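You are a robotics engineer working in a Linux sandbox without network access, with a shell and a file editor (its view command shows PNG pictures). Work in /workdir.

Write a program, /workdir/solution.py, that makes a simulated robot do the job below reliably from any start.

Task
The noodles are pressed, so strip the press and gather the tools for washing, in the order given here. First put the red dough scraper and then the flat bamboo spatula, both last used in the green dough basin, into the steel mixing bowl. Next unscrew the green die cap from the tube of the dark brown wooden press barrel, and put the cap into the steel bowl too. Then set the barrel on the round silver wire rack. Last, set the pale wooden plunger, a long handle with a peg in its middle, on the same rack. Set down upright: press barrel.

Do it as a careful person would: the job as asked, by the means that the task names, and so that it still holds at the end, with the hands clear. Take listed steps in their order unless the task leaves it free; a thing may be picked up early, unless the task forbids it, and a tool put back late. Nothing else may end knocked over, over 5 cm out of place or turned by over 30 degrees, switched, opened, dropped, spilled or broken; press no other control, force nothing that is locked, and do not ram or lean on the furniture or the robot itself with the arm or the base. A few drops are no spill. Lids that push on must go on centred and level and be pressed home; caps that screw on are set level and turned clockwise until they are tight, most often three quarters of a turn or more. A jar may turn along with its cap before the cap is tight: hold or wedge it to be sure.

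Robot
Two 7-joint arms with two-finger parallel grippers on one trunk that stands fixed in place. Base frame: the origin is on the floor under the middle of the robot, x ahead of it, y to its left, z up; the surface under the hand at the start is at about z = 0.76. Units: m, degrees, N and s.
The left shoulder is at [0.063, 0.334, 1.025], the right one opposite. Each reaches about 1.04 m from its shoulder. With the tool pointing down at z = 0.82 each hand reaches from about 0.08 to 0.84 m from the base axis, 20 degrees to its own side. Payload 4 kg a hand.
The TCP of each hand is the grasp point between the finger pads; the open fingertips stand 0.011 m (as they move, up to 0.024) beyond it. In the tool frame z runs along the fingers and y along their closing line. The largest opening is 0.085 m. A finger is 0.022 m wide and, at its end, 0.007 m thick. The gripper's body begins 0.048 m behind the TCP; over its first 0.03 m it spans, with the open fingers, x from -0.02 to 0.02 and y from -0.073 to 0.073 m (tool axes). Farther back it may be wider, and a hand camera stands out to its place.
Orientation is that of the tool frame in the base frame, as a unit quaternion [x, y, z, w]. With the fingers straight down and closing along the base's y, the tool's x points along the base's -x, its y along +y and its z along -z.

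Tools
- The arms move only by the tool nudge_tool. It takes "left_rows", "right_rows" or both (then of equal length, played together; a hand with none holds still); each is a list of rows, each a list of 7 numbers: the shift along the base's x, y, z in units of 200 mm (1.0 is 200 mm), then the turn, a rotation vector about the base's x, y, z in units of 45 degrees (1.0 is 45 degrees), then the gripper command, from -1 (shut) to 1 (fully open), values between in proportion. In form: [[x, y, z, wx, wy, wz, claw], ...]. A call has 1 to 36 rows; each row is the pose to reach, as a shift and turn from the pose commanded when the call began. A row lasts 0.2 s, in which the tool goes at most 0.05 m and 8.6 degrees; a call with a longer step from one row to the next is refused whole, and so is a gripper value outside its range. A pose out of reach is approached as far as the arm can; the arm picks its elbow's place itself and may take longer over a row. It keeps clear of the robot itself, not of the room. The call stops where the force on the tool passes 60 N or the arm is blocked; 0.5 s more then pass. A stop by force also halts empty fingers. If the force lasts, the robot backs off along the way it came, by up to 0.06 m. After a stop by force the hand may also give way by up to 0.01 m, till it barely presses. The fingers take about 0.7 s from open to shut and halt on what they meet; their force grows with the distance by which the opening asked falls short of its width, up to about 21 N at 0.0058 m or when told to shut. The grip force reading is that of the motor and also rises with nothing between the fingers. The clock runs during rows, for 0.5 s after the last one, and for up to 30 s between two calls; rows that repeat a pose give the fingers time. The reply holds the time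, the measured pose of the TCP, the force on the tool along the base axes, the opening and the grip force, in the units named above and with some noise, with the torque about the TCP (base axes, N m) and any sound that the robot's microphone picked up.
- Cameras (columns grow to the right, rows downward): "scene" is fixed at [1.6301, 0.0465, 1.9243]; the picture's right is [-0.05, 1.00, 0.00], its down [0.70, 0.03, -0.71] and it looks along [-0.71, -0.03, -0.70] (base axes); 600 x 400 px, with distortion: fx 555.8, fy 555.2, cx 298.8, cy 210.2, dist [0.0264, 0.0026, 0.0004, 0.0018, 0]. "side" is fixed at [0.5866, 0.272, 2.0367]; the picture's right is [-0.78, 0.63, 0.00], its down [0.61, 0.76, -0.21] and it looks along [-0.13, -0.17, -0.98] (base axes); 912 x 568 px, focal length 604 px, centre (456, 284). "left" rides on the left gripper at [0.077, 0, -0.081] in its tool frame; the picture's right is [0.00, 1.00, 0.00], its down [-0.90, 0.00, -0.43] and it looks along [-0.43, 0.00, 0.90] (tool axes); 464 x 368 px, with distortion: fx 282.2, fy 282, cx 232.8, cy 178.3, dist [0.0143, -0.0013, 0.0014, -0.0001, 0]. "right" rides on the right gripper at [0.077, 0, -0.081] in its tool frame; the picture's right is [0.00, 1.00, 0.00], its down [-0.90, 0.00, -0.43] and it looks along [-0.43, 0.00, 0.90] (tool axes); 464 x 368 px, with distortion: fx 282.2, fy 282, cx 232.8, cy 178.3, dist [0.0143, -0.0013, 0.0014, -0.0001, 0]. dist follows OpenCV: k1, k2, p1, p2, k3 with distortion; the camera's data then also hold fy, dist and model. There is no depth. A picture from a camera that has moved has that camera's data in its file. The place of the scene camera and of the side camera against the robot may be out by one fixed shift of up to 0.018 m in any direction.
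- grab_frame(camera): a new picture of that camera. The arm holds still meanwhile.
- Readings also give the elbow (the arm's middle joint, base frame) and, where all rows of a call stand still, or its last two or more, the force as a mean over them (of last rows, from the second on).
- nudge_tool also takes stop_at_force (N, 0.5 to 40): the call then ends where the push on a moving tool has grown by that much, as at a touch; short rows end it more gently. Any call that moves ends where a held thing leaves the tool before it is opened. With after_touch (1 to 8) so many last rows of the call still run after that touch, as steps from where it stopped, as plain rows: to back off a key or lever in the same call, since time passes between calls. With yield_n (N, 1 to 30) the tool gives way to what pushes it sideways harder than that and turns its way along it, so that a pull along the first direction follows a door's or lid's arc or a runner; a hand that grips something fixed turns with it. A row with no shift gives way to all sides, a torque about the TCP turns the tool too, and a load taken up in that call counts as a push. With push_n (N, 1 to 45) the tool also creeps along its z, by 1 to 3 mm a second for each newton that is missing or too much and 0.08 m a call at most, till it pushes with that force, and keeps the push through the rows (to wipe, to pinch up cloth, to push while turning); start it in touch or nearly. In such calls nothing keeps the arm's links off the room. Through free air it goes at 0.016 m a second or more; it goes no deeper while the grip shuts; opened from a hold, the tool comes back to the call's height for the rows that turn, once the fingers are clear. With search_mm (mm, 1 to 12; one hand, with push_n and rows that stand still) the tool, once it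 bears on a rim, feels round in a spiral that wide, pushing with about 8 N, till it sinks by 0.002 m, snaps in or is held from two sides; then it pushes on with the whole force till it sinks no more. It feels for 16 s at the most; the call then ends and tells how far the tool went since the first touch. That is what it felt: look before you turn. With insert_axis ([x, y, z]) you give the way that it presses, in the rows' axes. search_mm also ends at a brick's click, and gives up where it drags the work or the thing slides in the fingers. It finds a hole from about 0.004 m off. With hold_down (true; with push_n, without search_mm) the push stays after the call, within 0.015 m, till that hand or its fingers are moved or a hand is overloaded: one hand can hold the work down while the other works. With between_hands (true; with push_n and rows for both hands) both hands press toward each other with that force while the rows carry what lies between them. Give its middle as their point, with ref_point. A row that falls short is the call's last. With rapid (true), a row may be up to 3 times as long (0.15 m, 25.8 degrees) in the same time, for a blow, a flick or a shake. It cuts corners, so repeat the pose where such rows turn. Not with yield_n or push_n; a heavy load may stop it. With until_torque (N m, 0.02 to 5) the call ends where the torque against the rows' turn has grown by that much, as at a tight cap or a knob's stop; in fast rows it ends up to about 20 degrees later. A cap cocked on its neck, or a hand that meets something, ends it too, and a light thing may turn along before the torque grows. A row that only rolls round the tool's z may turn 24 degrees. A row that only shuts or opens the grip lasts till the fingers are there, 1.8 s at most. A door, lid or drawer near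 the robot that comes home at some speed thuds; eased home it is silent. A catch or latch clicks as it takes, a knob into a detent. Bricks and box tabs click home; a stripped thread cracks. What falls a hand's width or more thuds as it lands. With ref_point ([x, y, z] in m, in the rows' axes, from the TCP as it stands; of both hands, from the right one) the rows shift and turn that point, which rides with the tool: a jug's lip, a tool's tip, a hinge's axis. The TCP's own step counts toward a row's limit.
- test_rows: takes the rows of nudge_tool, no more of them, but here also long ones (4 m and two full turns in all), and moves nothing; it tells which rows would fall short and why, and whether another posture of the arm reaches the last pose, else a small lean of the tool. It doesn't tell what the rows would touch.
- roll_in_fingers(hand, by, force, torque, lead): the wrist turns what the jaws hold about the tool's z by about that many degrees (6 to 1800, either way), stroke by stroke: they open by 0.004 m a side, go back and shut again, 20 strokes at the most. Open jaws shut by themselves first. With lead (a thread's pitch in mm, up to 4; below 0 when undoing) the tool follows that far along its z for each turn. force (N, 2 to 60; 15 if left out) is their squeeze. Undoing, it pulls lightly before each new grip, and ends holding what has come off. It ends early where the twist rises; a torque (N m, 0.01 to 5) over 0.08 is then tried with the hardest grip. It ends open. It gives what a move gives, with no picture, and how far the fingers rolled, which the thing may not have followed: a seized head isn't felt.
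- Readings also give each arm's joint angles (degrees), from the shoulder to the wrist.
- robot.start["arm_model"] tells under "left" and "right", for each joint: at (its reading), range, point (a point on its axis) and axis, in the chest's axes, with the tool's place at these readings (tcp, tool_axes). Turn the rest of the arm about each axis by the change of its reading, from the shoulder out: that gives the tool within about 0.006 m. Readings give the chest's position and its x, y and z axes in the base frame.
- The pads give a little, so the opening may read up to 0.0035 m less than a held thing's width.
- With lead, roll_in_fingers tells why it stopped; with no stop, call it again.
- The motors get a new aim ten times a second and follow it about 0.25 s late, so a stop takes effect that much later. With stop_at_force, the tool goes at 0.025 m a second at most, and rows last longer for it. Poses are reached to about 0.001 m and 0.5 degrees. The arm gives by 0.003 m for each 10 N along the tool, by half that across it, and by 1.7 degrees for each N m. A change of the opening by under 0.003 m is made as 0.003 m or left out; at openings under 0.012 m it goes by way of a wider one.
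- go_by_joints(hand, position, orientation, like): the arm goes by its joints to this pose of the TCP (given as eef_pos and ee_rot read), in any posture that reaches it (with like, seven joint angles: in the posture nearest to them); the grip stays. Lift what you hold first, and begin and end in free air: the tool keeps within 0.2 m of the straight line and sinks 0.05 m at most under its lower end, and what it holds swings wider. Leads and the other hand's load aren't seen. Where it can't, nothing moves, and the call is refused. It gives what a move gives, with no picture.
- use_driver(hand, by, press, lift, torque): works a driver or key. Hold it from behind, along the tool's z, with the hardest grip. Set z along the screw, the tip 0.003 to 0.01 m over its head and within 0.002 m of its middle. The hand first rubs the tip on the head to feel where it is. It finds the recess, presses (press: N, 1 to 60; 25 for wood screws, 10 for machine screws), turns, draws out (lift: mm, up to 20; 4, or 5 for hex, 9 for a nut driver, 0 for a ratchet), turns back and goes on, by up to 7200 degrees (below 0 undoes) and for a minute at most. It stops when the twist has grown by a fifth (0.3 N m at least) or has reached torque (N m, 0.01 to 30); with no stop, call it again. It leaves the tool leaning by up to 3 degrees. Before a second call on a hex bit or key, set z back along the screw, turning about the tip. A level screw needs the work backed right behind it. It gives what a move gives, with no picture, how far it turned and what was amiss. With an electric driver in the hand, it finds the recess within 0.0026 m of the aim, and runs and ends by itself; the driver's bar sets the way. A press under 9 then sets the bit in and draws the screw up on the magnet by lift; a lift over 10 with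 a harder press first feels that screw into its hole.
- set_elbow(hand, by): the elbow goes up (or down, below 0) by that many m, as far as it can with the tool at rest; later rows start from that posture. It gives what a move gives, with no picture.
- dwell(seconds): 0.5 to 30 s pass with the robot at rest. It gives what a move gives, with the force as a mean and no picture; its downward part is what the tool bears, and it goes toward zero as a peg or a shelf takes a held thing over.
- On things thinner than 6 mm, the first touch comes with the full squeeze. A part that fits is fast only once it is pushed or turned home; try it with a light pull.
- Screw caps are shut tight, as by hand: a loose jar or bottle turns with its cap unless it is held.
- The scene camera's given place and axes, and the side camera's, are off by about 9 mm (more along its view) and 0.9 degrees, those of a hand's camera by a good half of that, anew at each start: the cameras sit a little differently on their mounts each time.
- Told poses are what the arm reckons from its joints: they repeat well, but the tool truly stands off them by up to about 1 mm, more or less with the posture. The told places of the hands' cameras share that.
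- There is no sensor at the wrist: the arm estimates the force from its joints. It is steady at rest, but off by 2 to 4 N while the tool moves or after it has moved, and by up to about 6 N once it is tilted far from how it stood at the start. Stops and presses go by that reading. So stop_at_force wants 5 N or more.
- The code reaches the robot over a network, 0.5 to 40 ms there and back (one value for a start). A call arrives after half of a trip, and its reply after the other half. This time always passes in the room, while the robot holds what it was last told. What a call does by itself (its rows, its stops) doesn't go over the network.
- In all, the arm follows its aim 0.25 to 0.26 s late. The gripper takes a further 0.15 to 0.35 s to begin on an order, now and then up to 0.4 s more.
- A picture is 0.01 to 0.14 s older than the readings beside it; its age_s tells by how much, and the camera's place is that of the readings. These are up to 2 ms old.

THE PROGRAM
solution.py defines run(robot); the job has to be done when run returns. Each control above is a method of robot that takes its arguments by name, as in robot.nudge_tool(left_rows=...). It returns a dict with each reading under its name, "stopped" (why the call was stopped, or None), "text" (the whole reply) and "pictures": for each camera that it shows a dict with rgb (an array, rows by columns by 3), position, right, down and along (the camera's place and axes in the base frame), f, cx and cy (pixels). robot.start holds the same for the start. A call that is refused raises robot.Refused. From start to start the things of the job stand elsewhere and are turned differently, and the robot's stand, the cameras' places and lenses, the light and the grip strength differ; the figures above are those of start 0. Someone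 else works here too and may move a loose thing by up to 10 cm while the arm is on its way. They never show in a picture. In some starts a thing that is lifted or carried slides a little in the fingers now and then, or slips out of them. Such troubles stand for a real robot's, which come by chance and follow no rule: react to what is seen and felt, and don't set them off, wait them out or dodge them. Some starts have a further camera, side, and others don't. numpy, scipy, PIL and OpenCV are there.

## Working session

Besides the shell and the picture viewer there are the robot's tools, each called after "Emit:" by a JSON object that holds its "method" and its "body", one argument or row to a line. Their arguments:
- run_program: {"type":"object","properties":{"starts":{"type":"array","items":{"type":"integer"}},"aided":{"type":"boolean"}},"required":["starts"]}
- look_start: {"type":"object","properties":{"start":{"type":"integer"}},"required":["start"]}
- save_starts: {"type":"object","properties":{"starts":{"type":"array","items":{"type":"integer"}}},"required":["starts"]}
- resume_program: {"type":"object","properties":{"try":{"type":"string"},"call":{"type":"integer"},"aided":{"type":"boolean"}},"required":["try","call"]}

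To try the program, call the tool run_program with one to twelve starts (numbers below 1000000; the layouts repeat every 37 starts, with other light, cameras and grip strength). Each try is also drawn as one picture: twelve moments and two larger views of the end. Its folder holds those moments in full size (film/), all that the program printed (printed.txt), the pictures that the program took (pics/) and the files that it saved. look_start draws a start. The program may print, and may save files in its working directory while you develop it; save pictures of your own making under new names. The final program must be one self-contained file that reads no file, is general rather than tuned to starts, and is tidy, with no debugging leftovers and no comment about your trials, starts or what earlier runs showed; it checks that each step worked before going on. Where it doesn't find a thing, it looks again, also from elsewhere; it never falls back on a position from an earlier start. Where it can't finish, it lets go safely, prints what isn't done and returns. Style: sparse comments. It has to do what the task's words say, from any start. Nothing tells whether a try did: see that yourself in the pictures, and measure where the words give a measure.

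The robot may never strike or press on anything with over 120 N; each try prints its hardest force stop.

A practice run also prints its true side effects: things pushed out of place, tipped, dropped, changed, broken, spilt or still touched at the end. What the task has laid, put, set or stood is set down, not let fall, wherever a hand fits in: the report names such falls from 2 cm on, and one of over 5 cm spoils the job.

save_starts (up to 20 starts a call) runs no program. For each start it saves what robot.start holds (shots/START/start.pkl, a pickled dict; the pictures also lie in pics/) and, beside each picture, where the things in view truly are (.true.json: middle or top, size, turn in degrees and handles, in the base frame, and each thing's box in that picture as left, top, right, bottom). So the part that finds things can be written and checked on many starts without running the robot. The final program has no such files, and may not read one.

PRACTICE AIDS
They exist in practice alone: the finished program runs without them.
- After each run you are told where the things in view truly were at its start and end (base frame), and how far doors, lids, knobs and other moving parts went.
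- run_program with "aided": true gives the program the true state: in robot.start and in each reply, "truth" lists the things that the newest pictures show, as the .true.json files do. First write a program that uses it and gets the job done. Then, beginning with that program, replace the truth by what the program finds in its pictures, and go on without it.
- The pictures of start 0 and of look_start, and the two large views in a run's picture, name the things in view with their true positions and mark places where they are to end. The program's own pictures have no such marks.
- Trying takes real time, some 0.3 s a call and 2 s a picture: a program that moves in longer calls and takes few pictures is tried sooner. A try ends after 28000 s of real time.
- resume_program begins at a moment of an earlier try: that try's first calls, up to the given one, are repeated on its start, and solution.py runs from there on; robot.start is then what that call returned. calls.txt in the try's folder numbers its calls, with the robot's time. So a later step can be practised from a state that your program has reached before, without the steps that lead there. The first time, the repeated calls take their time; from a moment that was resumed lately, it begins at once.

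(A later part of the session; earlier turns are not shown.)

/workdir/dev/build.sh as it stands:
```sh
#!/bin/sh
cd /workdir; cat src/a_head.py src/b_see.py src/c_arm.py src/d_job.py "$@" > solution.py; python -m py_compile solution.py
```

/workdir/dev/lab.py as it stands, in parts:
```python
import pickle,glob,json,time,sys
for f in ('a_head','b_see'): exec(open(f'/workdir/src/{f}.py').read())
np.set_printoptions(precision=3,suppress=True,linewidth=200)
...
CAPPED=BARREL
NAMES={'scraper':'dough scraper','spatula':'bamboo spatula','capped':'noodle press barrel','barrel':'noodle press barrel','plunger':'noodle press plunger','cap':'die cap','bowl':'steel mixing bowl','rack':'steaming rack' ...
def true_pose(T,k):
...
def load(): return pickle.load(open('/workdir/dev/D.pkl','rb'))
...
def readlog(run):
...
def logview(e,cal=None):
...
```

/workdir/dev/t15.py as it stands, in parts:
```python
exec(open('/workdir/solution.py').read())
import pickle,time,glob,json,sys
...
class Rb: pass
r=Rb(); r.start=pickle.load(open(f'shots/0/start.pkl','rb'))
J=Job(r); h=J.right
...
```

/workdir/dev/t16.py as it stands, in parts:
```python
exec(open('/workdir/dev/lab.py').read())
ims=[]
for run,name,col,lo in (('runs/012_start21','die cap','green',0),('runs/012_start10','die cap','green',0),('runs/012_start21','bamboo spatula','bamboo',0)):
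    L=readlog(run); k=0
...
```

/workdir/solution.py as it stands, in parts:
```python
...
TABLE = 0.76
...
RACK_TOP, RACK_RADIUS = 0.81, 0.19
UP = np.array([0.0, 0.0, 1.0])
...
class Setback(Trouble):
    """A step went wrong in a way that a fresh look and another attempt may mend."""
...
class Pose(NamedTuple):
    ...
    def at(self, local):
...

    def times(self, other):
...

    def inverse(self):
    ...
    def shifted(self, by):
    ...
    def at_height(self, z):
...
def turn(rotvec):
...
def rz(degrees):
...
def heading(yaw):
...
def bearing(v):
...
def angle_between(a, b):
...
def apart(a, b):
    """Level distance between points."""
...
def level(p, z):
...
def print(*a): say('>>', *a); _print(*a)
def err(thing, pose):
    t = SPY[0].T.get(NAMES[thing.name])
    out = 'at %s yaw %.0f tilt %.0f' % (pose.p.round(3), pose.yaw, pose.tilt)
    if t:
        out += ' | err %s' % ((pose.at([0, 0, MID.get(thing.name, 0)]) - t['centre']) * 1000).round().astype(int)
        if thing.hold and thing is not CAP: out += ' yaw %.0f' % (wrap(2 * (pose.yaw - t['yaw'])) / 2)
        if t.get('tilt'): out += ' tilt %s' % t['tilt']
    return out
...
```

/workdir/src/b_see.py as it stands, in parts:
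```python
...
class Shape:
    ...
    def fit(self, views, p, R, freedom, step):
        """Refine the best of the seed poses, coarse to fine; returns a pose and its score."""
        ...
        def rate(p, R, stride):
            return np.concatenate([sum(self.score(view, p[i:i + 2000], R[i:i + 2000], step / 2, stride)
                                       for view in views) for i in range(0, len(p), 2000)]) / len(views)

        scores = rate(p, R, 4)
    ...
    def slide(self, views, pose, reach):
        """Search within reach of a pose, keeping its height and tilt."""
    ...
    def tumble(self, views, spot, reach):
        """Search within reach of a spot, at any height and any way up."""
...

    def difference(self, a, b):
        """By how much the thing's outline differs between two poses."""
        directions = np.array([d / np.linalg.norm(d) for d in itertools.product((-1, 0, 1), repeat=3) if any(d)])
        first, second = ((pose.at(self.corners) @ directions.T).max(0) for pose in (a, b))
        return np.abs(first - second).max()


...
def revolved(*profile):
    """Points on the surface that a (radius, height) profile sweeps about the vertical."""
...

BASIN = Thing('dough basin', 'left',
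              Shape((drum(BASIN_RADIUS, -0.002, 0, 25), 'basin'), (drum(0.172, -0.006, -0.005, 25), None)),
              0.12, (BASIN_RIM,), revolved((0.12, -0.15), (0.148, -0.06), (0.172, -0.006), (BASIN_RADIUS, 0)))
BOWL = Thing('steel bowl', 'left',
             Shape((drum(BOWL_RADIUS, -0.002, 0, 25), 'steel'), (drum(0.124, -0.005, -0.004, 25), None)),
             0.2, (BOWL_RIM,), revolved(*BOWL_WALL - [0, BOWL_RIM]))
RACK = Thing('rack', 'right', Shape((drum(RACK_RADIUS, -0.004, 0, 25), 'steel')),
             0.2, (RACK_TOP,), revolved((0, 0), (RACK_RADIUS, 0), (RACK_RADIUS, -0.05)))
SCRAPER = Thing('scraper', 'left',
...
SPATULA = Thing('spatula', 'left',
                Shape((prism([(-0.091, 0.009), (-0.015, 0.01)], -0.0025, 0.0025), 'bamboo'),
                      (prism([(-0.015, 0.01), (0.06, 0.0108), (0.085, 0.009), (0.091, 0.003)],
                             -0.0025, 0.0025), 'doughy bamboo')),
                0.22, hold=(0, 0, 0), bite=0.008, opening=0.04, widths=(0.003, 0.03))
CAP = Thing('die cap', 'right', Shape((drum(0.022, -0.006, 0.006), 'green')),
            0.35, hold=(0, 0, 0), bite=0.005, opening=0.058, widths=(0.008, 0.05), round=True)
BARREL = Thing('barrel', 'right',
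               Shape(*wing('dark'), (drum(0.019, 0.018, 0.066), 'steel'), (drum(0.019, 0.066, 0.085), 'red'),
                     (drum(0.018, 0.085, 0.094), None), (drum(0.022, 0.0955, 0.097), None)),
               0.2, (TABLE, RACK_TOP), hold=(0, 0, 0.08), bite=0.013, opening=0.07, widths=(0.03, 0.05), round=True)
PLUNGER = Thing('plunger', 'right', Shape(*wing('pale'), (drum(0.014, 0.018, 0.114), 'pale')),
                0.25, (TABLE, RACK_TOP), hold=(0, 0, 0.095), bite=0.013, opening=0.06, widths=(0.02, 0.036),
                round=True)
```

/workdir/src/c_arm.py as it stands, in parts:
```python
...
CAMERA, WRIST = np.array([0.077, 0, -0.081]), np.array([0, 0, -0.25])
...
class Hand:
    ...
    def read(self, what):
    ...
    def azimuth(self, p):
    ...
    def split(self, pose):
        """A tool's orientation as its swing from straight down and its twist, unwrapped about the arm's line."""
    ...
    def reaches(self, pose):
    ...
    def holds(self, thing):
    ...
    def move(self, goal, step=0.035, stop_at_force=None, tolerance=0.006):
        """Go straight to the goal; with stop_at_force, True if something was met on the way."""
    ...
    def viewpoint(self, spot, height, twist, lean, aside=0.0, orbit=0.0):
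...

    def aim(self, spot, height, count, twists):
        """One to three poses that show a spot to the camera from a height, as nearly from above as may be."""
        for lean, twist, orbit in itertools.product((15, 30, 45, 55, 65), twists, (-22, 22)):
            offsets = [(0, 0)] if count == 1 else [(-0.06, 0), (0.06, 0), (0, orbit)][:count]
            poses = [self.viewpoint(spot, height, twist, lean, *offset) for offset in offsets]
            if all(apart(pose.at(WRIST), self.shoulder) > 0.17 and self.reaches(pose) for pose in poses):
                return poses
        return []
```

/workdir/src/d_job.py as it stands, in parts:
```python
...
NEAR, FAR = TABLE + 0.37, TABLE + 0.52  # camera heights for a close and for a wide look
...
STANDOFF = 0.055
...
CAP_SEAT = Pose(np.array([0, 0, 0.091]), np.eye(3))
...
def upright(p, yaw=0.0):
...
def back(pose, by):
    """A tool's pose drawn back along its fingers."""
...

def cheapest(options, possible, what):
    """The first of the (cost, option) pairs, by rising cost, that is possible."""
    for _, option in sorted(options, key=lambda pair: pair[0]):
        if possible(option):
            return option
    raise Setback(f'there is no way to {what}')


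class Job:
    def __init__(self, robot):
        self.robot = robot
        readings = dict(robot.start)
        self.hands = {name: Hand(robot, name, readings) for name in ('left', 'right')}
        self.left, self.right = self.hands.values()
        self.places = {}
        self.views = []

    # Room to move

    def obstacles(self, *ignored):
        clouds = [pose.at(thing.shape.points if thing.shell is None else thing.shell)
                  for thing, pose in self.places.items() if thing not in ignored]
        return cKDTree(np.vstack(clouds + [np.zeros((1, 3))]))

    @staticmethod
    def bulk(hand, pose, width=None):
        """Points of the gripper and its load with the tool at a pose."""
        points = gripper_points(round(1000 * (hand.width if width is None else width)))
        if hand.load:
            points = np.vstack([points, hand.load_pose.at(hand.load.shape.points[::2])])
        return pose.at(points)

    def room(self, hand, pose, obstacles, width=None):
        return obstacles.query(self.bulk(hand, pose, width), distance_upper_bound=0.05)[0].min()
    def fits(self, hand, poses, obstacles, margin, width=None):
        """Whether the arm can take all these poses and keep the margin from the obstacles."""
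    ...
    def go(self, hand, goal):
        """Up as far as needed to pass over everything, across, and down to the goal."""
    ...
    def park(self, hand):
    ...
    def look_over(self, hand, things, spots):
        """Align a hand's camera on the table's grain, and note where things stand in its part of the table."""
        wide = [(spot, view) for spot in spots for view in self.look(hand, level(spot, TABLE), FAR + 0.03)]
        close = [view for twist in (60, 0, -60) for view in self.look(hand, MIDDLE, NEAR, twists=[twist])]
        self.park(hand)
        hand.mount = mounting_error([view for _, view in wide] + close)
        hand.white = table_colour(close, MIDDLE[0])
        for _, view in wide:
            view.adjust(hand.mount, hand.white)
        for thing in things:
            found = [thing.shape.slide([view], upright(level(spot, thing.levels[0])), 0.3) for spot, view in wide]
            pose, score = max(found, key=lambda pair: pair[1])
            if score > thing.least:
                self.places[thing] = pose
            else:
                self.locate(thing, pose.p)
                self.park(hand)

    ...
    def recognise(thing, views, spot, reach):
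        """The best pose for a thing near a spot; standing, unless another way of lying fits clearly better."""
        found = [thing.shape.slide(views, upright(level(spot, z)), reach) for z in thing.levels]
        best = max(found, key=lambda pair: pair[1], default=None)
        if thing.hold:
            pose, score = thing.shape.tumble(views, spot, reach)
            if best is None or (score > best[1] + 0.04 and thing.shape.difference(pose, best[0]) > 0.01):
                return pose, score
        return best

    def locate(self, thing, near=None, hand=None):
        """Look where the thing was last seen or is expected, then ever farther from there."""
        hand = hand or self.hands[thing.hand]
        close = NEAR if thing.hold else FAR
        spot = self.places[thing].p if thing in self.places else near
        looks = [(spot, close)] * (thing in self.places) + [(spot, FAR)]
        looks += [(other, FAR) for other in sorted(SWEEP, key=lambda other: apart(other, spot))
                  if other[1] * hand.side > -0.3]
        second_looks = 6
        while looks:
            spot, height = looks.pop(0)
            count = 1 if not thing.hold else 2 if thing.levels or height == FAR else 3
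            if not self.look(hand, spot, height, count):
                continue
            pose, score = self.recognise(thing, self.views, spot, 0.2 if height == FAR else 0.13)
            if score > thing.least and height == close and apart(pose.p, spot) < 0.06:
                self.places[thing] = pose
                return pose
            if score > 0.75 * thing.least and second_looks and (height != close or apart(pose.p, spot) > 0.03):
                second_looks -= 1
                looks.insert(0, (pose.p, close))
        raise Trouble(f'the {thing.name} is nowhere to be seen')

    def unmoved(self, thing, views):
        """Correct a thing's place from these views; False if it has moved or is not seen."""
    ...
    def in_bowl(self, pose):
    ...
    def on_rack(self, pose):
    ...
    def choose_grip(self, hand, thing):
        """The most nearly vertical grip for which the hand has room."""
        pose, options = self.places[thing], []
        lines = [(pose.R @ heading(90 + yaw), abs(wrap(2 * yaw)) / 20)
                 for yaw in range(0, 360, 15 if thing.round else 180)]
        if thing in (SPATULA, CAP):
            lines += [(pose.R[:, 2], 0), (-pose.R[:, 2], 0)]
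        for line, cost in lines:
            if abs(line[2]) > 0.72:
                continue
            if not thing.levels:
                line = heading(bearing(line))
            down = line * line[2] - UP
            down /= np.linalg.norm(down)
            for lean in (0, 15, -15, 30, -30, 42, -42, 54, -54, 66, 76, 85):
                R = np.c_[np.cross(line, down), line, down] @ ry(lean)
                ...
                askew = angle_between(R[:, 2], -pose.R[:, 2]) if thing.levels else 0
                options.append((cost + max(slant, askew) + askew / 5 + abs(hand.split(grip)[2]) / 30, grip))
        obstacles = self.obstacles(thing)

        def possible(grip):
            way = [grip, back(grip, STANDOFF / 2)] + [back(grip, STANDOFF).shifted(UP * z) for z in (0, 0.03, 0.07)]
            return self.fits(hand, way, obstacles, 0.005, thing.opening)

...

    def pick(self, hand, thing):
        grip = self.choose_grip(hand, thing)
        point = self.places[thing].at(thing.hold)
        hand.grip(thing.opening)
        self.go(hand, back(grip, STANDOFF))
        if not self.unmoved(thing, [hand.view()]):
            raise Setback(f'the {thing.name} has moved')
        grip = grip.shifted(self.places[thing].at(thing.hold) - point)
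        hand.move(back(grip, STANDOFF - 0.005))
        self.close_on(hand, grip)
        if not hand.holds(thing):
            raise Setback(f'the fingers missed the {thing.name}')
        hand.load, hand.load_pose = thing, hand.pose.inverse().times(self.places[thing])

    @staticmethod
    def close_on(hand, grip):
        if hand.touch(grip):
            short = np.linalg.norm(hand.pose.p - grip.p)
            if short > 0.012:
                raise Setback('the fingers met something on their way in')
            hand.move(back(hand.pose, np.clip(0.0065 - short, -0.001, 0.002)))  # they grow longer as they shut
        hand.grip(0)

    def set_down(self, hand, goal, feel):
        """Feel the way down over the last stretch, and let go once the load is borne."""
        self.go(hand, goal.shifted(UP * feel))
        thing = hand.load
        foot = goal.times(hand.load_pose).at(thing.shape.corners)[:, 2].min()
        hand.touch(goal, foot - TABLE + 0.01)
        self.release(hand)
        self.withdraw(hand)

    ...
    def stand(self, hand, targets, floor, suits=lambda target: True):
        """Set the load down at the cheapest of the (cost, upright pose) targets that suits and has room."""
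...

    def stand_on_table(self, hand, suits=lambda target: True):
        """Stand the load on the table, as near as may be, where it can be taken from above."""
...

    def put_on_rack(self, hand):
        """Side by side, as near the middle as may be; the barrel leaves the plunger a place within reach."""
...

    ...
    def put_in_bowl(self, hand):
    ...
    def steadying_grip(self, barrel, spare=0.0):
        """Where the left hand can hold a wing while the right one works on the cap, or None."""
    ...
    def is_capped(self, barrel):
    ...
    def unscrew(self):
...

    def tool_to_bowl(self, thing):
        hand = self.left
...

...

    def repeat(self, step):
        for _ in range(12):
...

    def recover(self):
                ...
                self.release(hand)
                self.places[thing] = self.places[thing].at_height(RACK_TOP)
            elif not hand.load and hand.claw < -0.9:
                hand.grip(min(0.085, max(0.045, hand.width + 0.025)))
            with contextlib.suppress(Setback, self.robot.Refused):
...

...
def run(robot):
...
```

View /workdir/dev/m1.png

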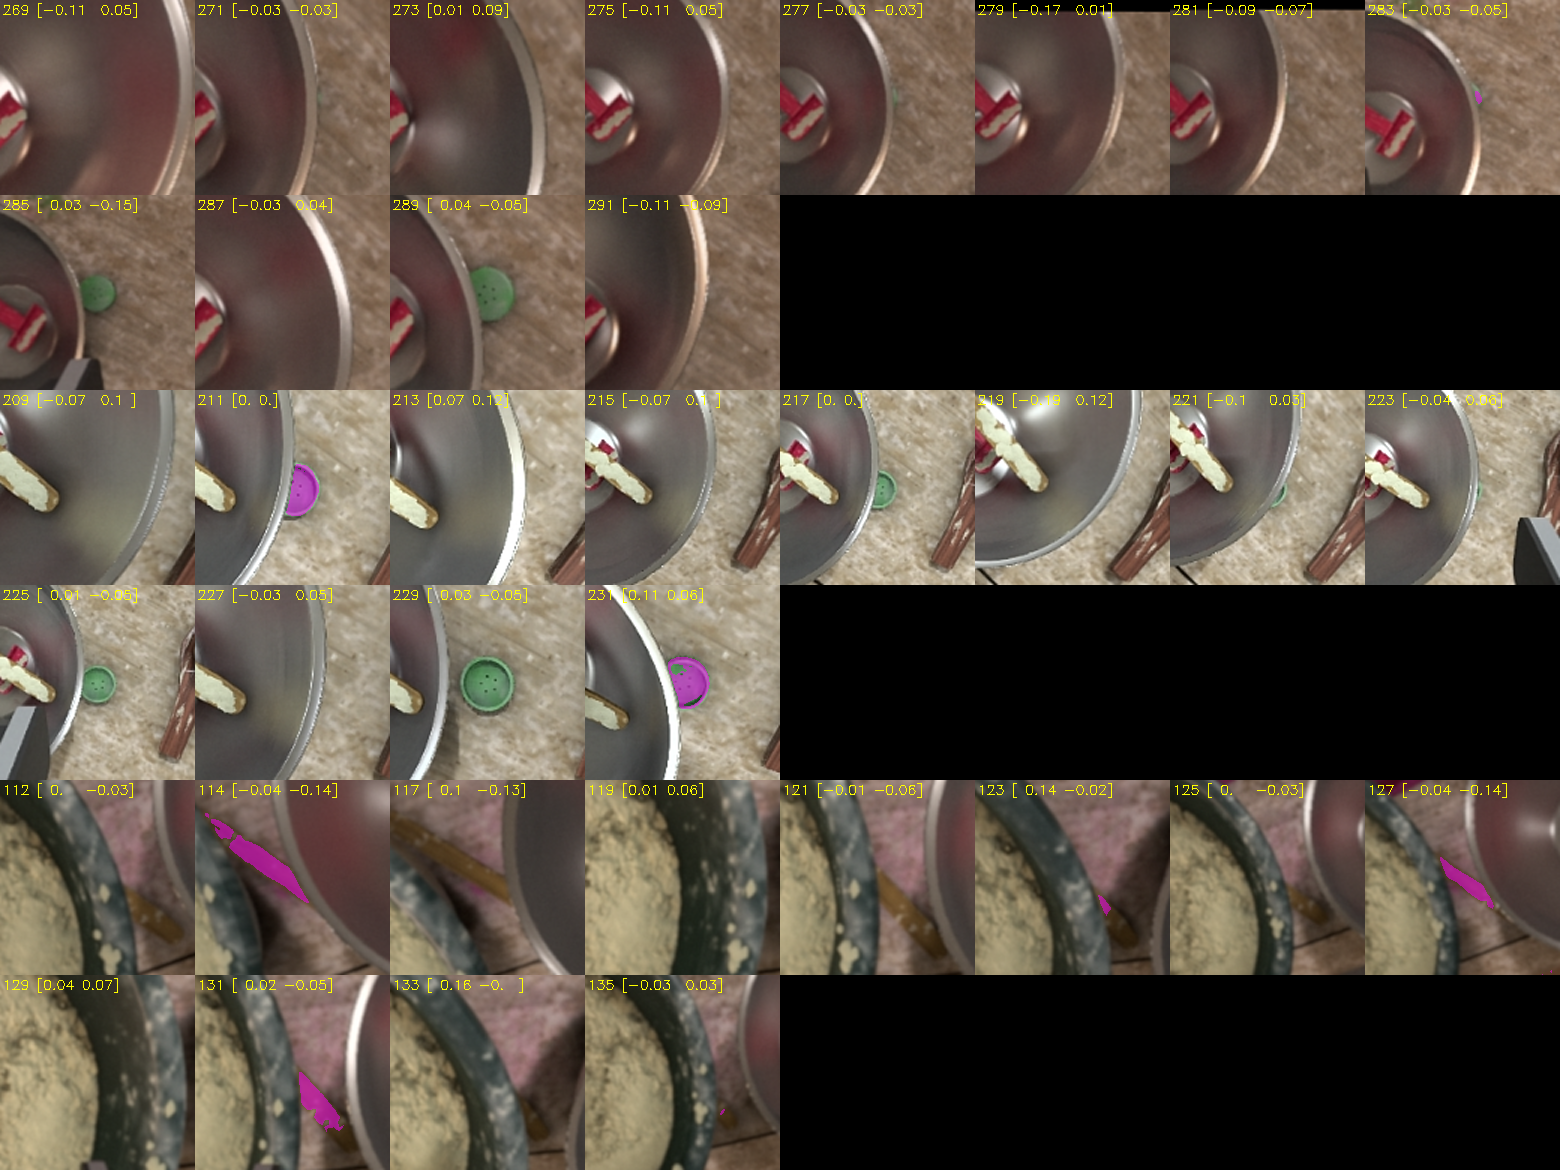

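```bash
cd /workdir; python - <<'EOF'
s=open('src/b_see.py').read()
s=s.replace("""            return np.concatenate([sum(self.score(view, p[i:i + 2000], R[i:i + 2000], step / 2, stride)
                                       for view in views) for i in range(0, len(p), 2000)]) / len(views)
""","""            scores = [np.concatenate([self.score(view, p[i:i + 2000], R[i:i + 2000], step / 2, stride)
                                      for i in range(0, len(p), 2000)]) for view in views]
            return np.mean(np.maximum(scores, np.divide(scores, 4)), axis=0)  # it may be hidden in some views
""")
s=s.replace("""    def difference(self""","""    def loosen(self, views, pose):
        \"\"\"Search near a pose, with its height and tilt free.\"\"\"
        return self.fit(views, pose.p[None], pose.R[None], (1, 1, 1, 1, 1, 1), 0.012)

    def difference(self""")
s=s.replace("revolved((0, 0), (RACK_RADIUS, 0), (RACK_RADIUS, -0.05)))","revolved((0, 0), (RACK_RADIUS, 0)))")
s+="""
TOPPLED = Pose(np.array([0, 0, 0.038]), turn([math.radians(102), 0, 0]))  # barrel or plunger on its side
"""
open('src/b_see.py','w').write(s)

s=open('src/c_arm.py').read()
a=s.index("    def aim(self")
s=s[:a]+'''    def aim(self, spot, height, count, twists, in_sight=lambda eye: True):
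        """One to three poses that show a spot to the camera from a height, as nearly from above as may be."""
        for lean, twist, orbit in itertools.product((15, 30, 0, 45, -15, 55, 65), twists, (-22, 22)):
            offsets = [(0, 0)] if count == 1 else [(-0.06, 0), (0.06, 0), (0, orbit)][:count]
            poses = [self.viewpoint(spot, height, twist, lean, *offset) for offset in offsets]
            if all(in_sight(pose.at(CAMERA)) and apart(pose.at(WRIST), self.shoulder) > 0.17 for pose in poses):
                if all(self.reaches(pose) for pose in poses):
                    return poses
        return []
'''
open('src/c_arm.py','w').write(s)

s=open('src/d_job.py').read()
s=s.replace("""        self.views = []

    # Room""","""        self.views = []
        self.fallen = set()
        self.doubted = None

    # Room""")
s=s.replace("""        self.views = []
        for pose in hand.aim(spot, height, count, twists):
""","""        vessels = self.obstacles(*set(self.places) - {BOWL, BASIN})

        def in_sight(eye):
            return vessels.query(spot + np.outer(np.arange(0.1, 0.7, 0.02), eye - spot))[0].min() > 0.018

        self.views = []
        close = count > 1 and height == NEAR
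        for pose in close and hand.aim(spot, height, count, twists, in_sight) or hand.aim(spot, height, count, twists):
""")
a=s.index("        found = [thing.shape.slide(views, upright(level(spot, z)), reach)"); b=s.index("    def locate")
s=s[:a]+'''        shape, floors = thing.shape, [upright(level(spot, z)) for z in thing.levels]
        standing = [shape.slide(views, floor, reach) for floor in floors]
        if not thing.hold:
            return best(standing)
        toppled = [shape.slide(views, floor.times(TOPPLED), reach) for floor in floors]
        loose = best([shape.tumble(views, spot, reach)] + [shape.loosen(views, pose) for pose, _ in standing + toppled])
        for found in filter(None, (standing, toppled)):
            pose, score = best(found)
            if score > loose[1] - 0.04 or shape.difference(pose, loose[0]) < 0.01:
                return pose, score
        return loose

'''+s[b:]
s=s.replace("""def cheapest(""","""def best(fits):
    return max(fits, key=lambda fit: fit[1])


def cheapest(""")
s=s.replace("""            found = [thing.shape.slide([view], upright(level(spot, thing.levels[0])), 0.3) for spot, view in wide]
            pose, score = max(found, key=lambda pair: pair[1])
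""","""            pose, score = best(thing.shape.slide([view], upright(level(spot, thing.levels[0])), 0.3)
                               for spot, view in wide)
""")
s=s.replace("""        if thing in (SPATULA, CAP):
            lines""","""        if not thing.levels:
            lines""")
s=s.replace("""                options.append((cost + max(slant, askew) + askew / 5 + abs(hand.split(grip)[2]) / 30, grip))
""","""                awkward = abs(hand.split(grip)[2]) / 30 + 30 * max(-R[2, 0], 0)  # much twist, camera low
                options.append((cost + max(slant, askew) + askew / 5 + awkward, grip))
""")
s=s.replace("for z in (0, 0.03, 0.07)]\n            return self.fits(hand, way, obstacles, 0.005","for z in (0, 0.03, 0.07)]\n            return self.fits(hand, way, obstacles, 0.005")
a=s.index("    def pick(self"); b=s.index("    @staticmethod\n    def close_on")
s=s[:a]+'''    def pick(self, hand, thing):
        grip, seen = self.choose_grip(hand, thing), self.places[thing]
        hand.grip(thing.opening)
        self.go(hand, back(grip, STANDOFF))
        if not self.unmoved(thing, [hand.view()]):
            # From so close the view may be poor: a thing found again where it was is taken as unmoved.
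            doubted, self.doubted = self.doubted, seen
            if doubted is None or thing.shape.difference(doubted, seen) > 0.012:
                raise Setback(f'the {thing.name} may have moved')
            self.places[thing] = seen
        grip = grip.shifted(self.places[thing].at(thing.hold) - seen.at(thing.hold))
        hand.move(back(grip, STANDOFF - 0.005))
        self.close_on(hand, grip)
        if not hand.holds(thing):
            raise Setback(f'the fingers missed the {thing.name}')
        hand.load, hand.load_pose = thing, hand.pose.inverse().times(self.places[thing])
        self.fallen.discard(thing)
        self.pull_clear(hand)

    def pull_clear(self, hand):
        """Draw the load out from under whatever overhangs it."""
        start, obstacles = hand.pose, self.obstacles(hand.load)
        margin = min(self.room(hand, start, obstacles), 0.009) - 0.002
        for distance, yaw in itertools.product((0, 0.03, 0.05, 0.08, 0.12), range(0, 360, 20)):
            pose = start.shifted(distance * heading(yaw))
            if all(self.room(hand, pose.shifted(UP * z), obstacles) > margin for z in np.arange(0, 0.16, 0.008)):
                if distance:
                    hand.move(pose.shifted(UP * 0.005), step=0.008)
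                return

'''+s[b:]
a=s.index("    def stand_on_table"); b=s.index("    def put_on_rack")
s=s[:a]+'''    def table_spots(self, hand):
        """Spots between the bowl and the rack at which a thing can be taken from above, with their distances."""
        now, bowl = hand.pose.at(hand.load_pose.p), self.places[BOWL].p
        spots = [level(now, TABLE) + [0.05 * i, 0.05 * j, 0] for i in range(-9, 7) for j in range(-6, 9)]
        return [(apart(spot, now), spot) for spot in spots
                if spot[0] > bowl[0] and -0.55 < spot[1] - bowl[1] < -0.12 and apart(spot, hand.shoulder) < 0.64]

    def stand_on_table(self, hand, suits=lambda target: True):
        yaw = hand.pose.times(hand.load_pose).yaw
        self.stand(hand, [(distance, upright(spot, yaw + more)) for distance, spot in self.table_spots(hand)
                          for more in range(0, 360, 15)], TABLE, suits)

    def lay_on_table(self, hand):
        """Lay a toppled thing down again with its top toward the arm, from where it can be stood up."""
        R, targets = self.places[hand.load].R, []
        height = -(hand.load.shape.corners @ R.T)[:, 2].min()
        for (distance, spot), aside in itertools.product(self.table_spots(hand), range(-45, 46, 15)):
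            spin = hand.azimuth(spot) + 180 + aside - bearing(R[:, 2])
            targets.append((distance + abs(aside) / 300, Pose(spot + height * UP, rz(spin) @ R)))
        self.stand(hand, targets, TABLE)

'''+s[b:]
a=s.index("    def tool_to_bowl"); b=s.index("    def repeat")
s=s[:a]+'''    def at_rest(self, hand, thing):
        """False, once, for a thing that fell into its place and can be taken up to be set down properly."""
        if thing in self.fallen:
            self.fallen.remove(thing)
            with contextlib.suppress(Setback):
                self.choose_grip(hand, thing)
                return False
        return True

    def tool_to_bowl(self, thing):
        hand = self.left
        self.park(self.right)
        if not hand.load:
            if self.in_bowl(self.locate(thing, self.places[BASIN].p)) and self.at_rest(hand, thing):
                return True
            self.pick(hand, thing)
        self.put_in_bowl(hand)

    def cap_to_bowl(self):
        hand = self.right
        self.park(self.left)
        if not hand.load:
            if CAP not in self.places and self.is_capped(self.locate(BARREL)):
                self.unscrew()
            else:
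                cap = self.locate(CAP, self.places[BARREL].p)
                if self.in_bowl(cap) and self.at_rest(hand, CAP):
                    return True
                if np.linalg.norm(cap.p - self.places[BARREL].at(CAP_SEAT.p)) < 0.012:
                    self.locate(BARREL)
                    self.unscrew()
                else:
                    self.pick(hand, CAP)
        if hand.load is BARREL:
            self.stand_on_table(hand, lambda target: self.steadying_grip(target, 0.015) is not None)
        else:
            self.put_in_bowl(hand)

    def part_to_rack(self, thing):
        hand = self.right
        if not hand.load:
            if apart(self.places[thing].p, self.places[RACK].p) > RACK_RADIUS:
                self.locate(RACK)
            if self.on_rack(self.locate(thing)) and self.at_rest(hand, thing):
                return True
            self.pick(hand, thing)
        askew = angle_between(hand.load_pose.R[:, 2], -UP)
        if askew > 80 and self.places[thing].tilt > 60:
            self.lay_on_table(hand)
        elif askew > 35:
            self.stand_on_table(hand)
        else:
            self.put_on_rack(hand)

'''+s[b:]
s=s.replace("""                self.places[thing] = self.places[thing].at_height(RACK_TOP)
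""","""                self.places[thing] = self.places[thing].at_height(RACK_TOP)
                self.fallen.add(thing)
""")
open('src/d_job.py','w').write(s)
EOF
dev/build.sh
cat > dev/t17.py <<'EOF'
exec(open('/workdir/solution.py').read()); src=open('/workdir/dev/lab.py').read().replace("for f in ('a_head','b_see'): exec(open(f'/workdir/src/{f}.py').read())",""); exec(src)
class Rb: pass
r=Rb(); r.start=pickle.load(open(f'shots/0/start.pkl','rb'))
MID={BARREL:.047,PLUNGER:.057}
def test(run,th,name,sets,reach=.13,hand='right'):
    by={e['n']:e for e in readlog(run)}
    for ns in sets:
        V=[logview(by[n]) for n in ns]; T=by[ns[-1]]['truth']; t=T[name]; t0=time.time()
        P,q=Job.recognise(th,V,np.array(t['centre'])+[.02,.02,0],reach)
        J=Job(r); J.places={th:P}
        for o,n,z in ((BOWL,'steel mixing bowl',.885),(BASIN,'dough basin',.911),(RACK,'steaming rack',.81)): J.places[o]=upright(level(T[n]['centre'],z))
        h=J.hands[hand]; t1=time.time()
        try: g=J.choose_grip(h,th); gs='slant %.0f askew %.0f cam %.2f'%(angle_between(g.R[:,2],-UP),angle_between(g.R[:,2],-P.R[:,2]),g.R[2,0])
        except Setback as e: gs='no grip'
        print(run[-7:],th.name,ns,'q %.2f'%q,((P.at([0,0,MID.get(th,0)])-t['centre'])*1000).round(),'tilt %.0f'%P.tilt,t.get('tilt'),gs,'%.1fs %.1fs'%(t1-t0,time.time()-t1))
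    return J,P
if __name__=='__main__':
    test('runs/012_start7',BARREL,'noodle press barrel',[(185,187),(193,195)],.2)
    test('runs/012_start3',BARREL,'noodle press barrel',[(239,241),(249,251),(253,255),(257,259),(265,267)])
    test('runs/012_start12',PLUNGER,'noodle press plunger',[(256,258),(260,262),(272,274),(284,286),(288,290),(304,306),(320,322)])
    test('runs/012_start10',CAP,'die cap',[(209,211,213),(215,217),(223,225),(227,229,231)])
    test('runs/012_start21',CAP,'die cap',[(283,285),(287,289,291)])
EOF
python dev/t17.py; grep -n -A5 "DROP scraper" runs/012_start17/debug.txt | cut -c1-100
```

```text
_start7 barrel (185, 187) q 0.45 [ 1.  1. -2.] tilt 100 102 slant 31 askew 70 cam 0.50 2.7s 0.1s
_start7 barrel (193, 195) q 0.57 [ 1.  1. -2.] tilt 100 102 slant 31 askew 71 cam 0.50 2.3s 0.1s
_start3 barrel (239, 241) q 0.48 [-1.  2.  1.] tilt 100 102 slant 54 askew 47 cam 0.80 2.4s 0.0s
_start3 barrel (249, 251) q 0.53 [-1.  2.  0.] tilt 101 102 slant 54 askew 47 cam 0.80 2.4s 0.0s
_start3 barrel (253, 255) q 0.50 [-1.  2. -1.] tilt 101 102 slant 54 askew 47 cam 0.80 2.4s 0.0s
_start3 barrel (257, 259) q 0.51 [-1.  2.  0.] tilt 102 102 slant 54 askew 48 cam 0.80 2.4s 0.0s
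_start3 barrel (265, 267) q 0.51 [-1.  2.  1.] tilt 101 102 slant 54 askew 47 cam 0.81 2.4s 0.0s
start12 plunger (256, 258) q 0.45 [-6. -5. 21.] tilt 34 102 slant 27 askew 41 cam 0.24 2.1s 0.4s
start12 plunger (260, 262) q 0.47 [ 0.  2. -1.] tilt 102 102 slant 38 askew 90 cam 0.21 1.9s 0.1s
start12 plunger (272, 274) q 0.53 [ 0.  1. -3.] tilt 102 102 slant 21 askew 103 cam 0.00 2.0s 0.1s
start12 plunger (284, 286) q 0.45 [0. 2. 0.] tilt 102 102 slant 15 askew 102 cam 0.00 2.1s 0.2s
start12 plunger (288, 290) q 0.55 [ 0.  2. -1.] tilt 102 102 slant 21 askew 103 cam 0.00 2.1s 0.2s
start12 plunger (304, 306) q 0.53 [0. 2. 1.] tilt 102 102 slant 39 askew 90 cam 0.21 2.1s 0.1s
start12 plunger (320, 322) q 0.46 [-0.  2.  0.] tilt 102 102 slant 15 askew 102 cam 0.00 2.1s 0.2s
start10 die cap (209, 211, 213) q 0.12 [ 3. -8. 27.] tilt 104 180 slant 15 askew 119 cam 0.26 0.9s 0.1s
start10 die cap (215, 217) q 0.22 [ 2. -8. 19.] tilt 73 180 slant 15 askew 58 cam 0.26 0.5s 0.1s
start10 die cap (223, 225) q 0.33 [ 0. -4. 20.] tilt 127 180 slant 15 askew 142 cam 0.26 0.5s 0.1s
start10 die cap (227, 229, 231) q 0.41 [-1. -0. -4.] tilt 161 180 slant 30 askew 140 cam -0.50 0.8s 0.2s
start21 die cap (283, 285) q 0.37 [-0. -0. -1.] tilt 27 0 slant 30 askew 33 cam -0.50 0.6s 0.2s
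start21 die cap (287, 289, 291) q 0.18 [ 5. -4.  3.] tilt 111 0 slant 30 askew 140 cam -0.50 0.9s 0.2s
10:[49 80s] !! DROP scraper row 7 tcp [0.433 0.304 0.974]
11-[50 82s] >> Trying again: the scraper slipped out
12-[57 88s] see scraper q 0.33 at [0.419 0.365 0.859] yaw 126 tilt 135 | err [-10  -2  -6] yaw -44 t
13-[63 95s] see scraper q 0.54 at [0.43  0.367 0.865] yaw 168 tilt 60 | err [1 0 0] yaw -2 tilt 62
14-[63 95s] >> Trying again: there is no way to grip the scraper
15-[69 107s] !! jump left [0.44 0.37 1.04] [-7. 17. -1. 89. -0. 82.  2.]
```

```bash
cd /workdir; ls; wc -l src/*.py; cat dev/build.sh
```

```text
__pycache__
dev
pics
runs
shots
solution.py
src
start0
  112 src/a_head.py
  331 src/b_see.py
  223 src/c_arm.py
  559 src/d_job.py
 1225 total
#!/bin/sh
cd /workdir; cat src/a_head.py src/b_see.py src/c_arm.py src/d_job.py "$@" > solution.py; python -m py_compile solution.py
```

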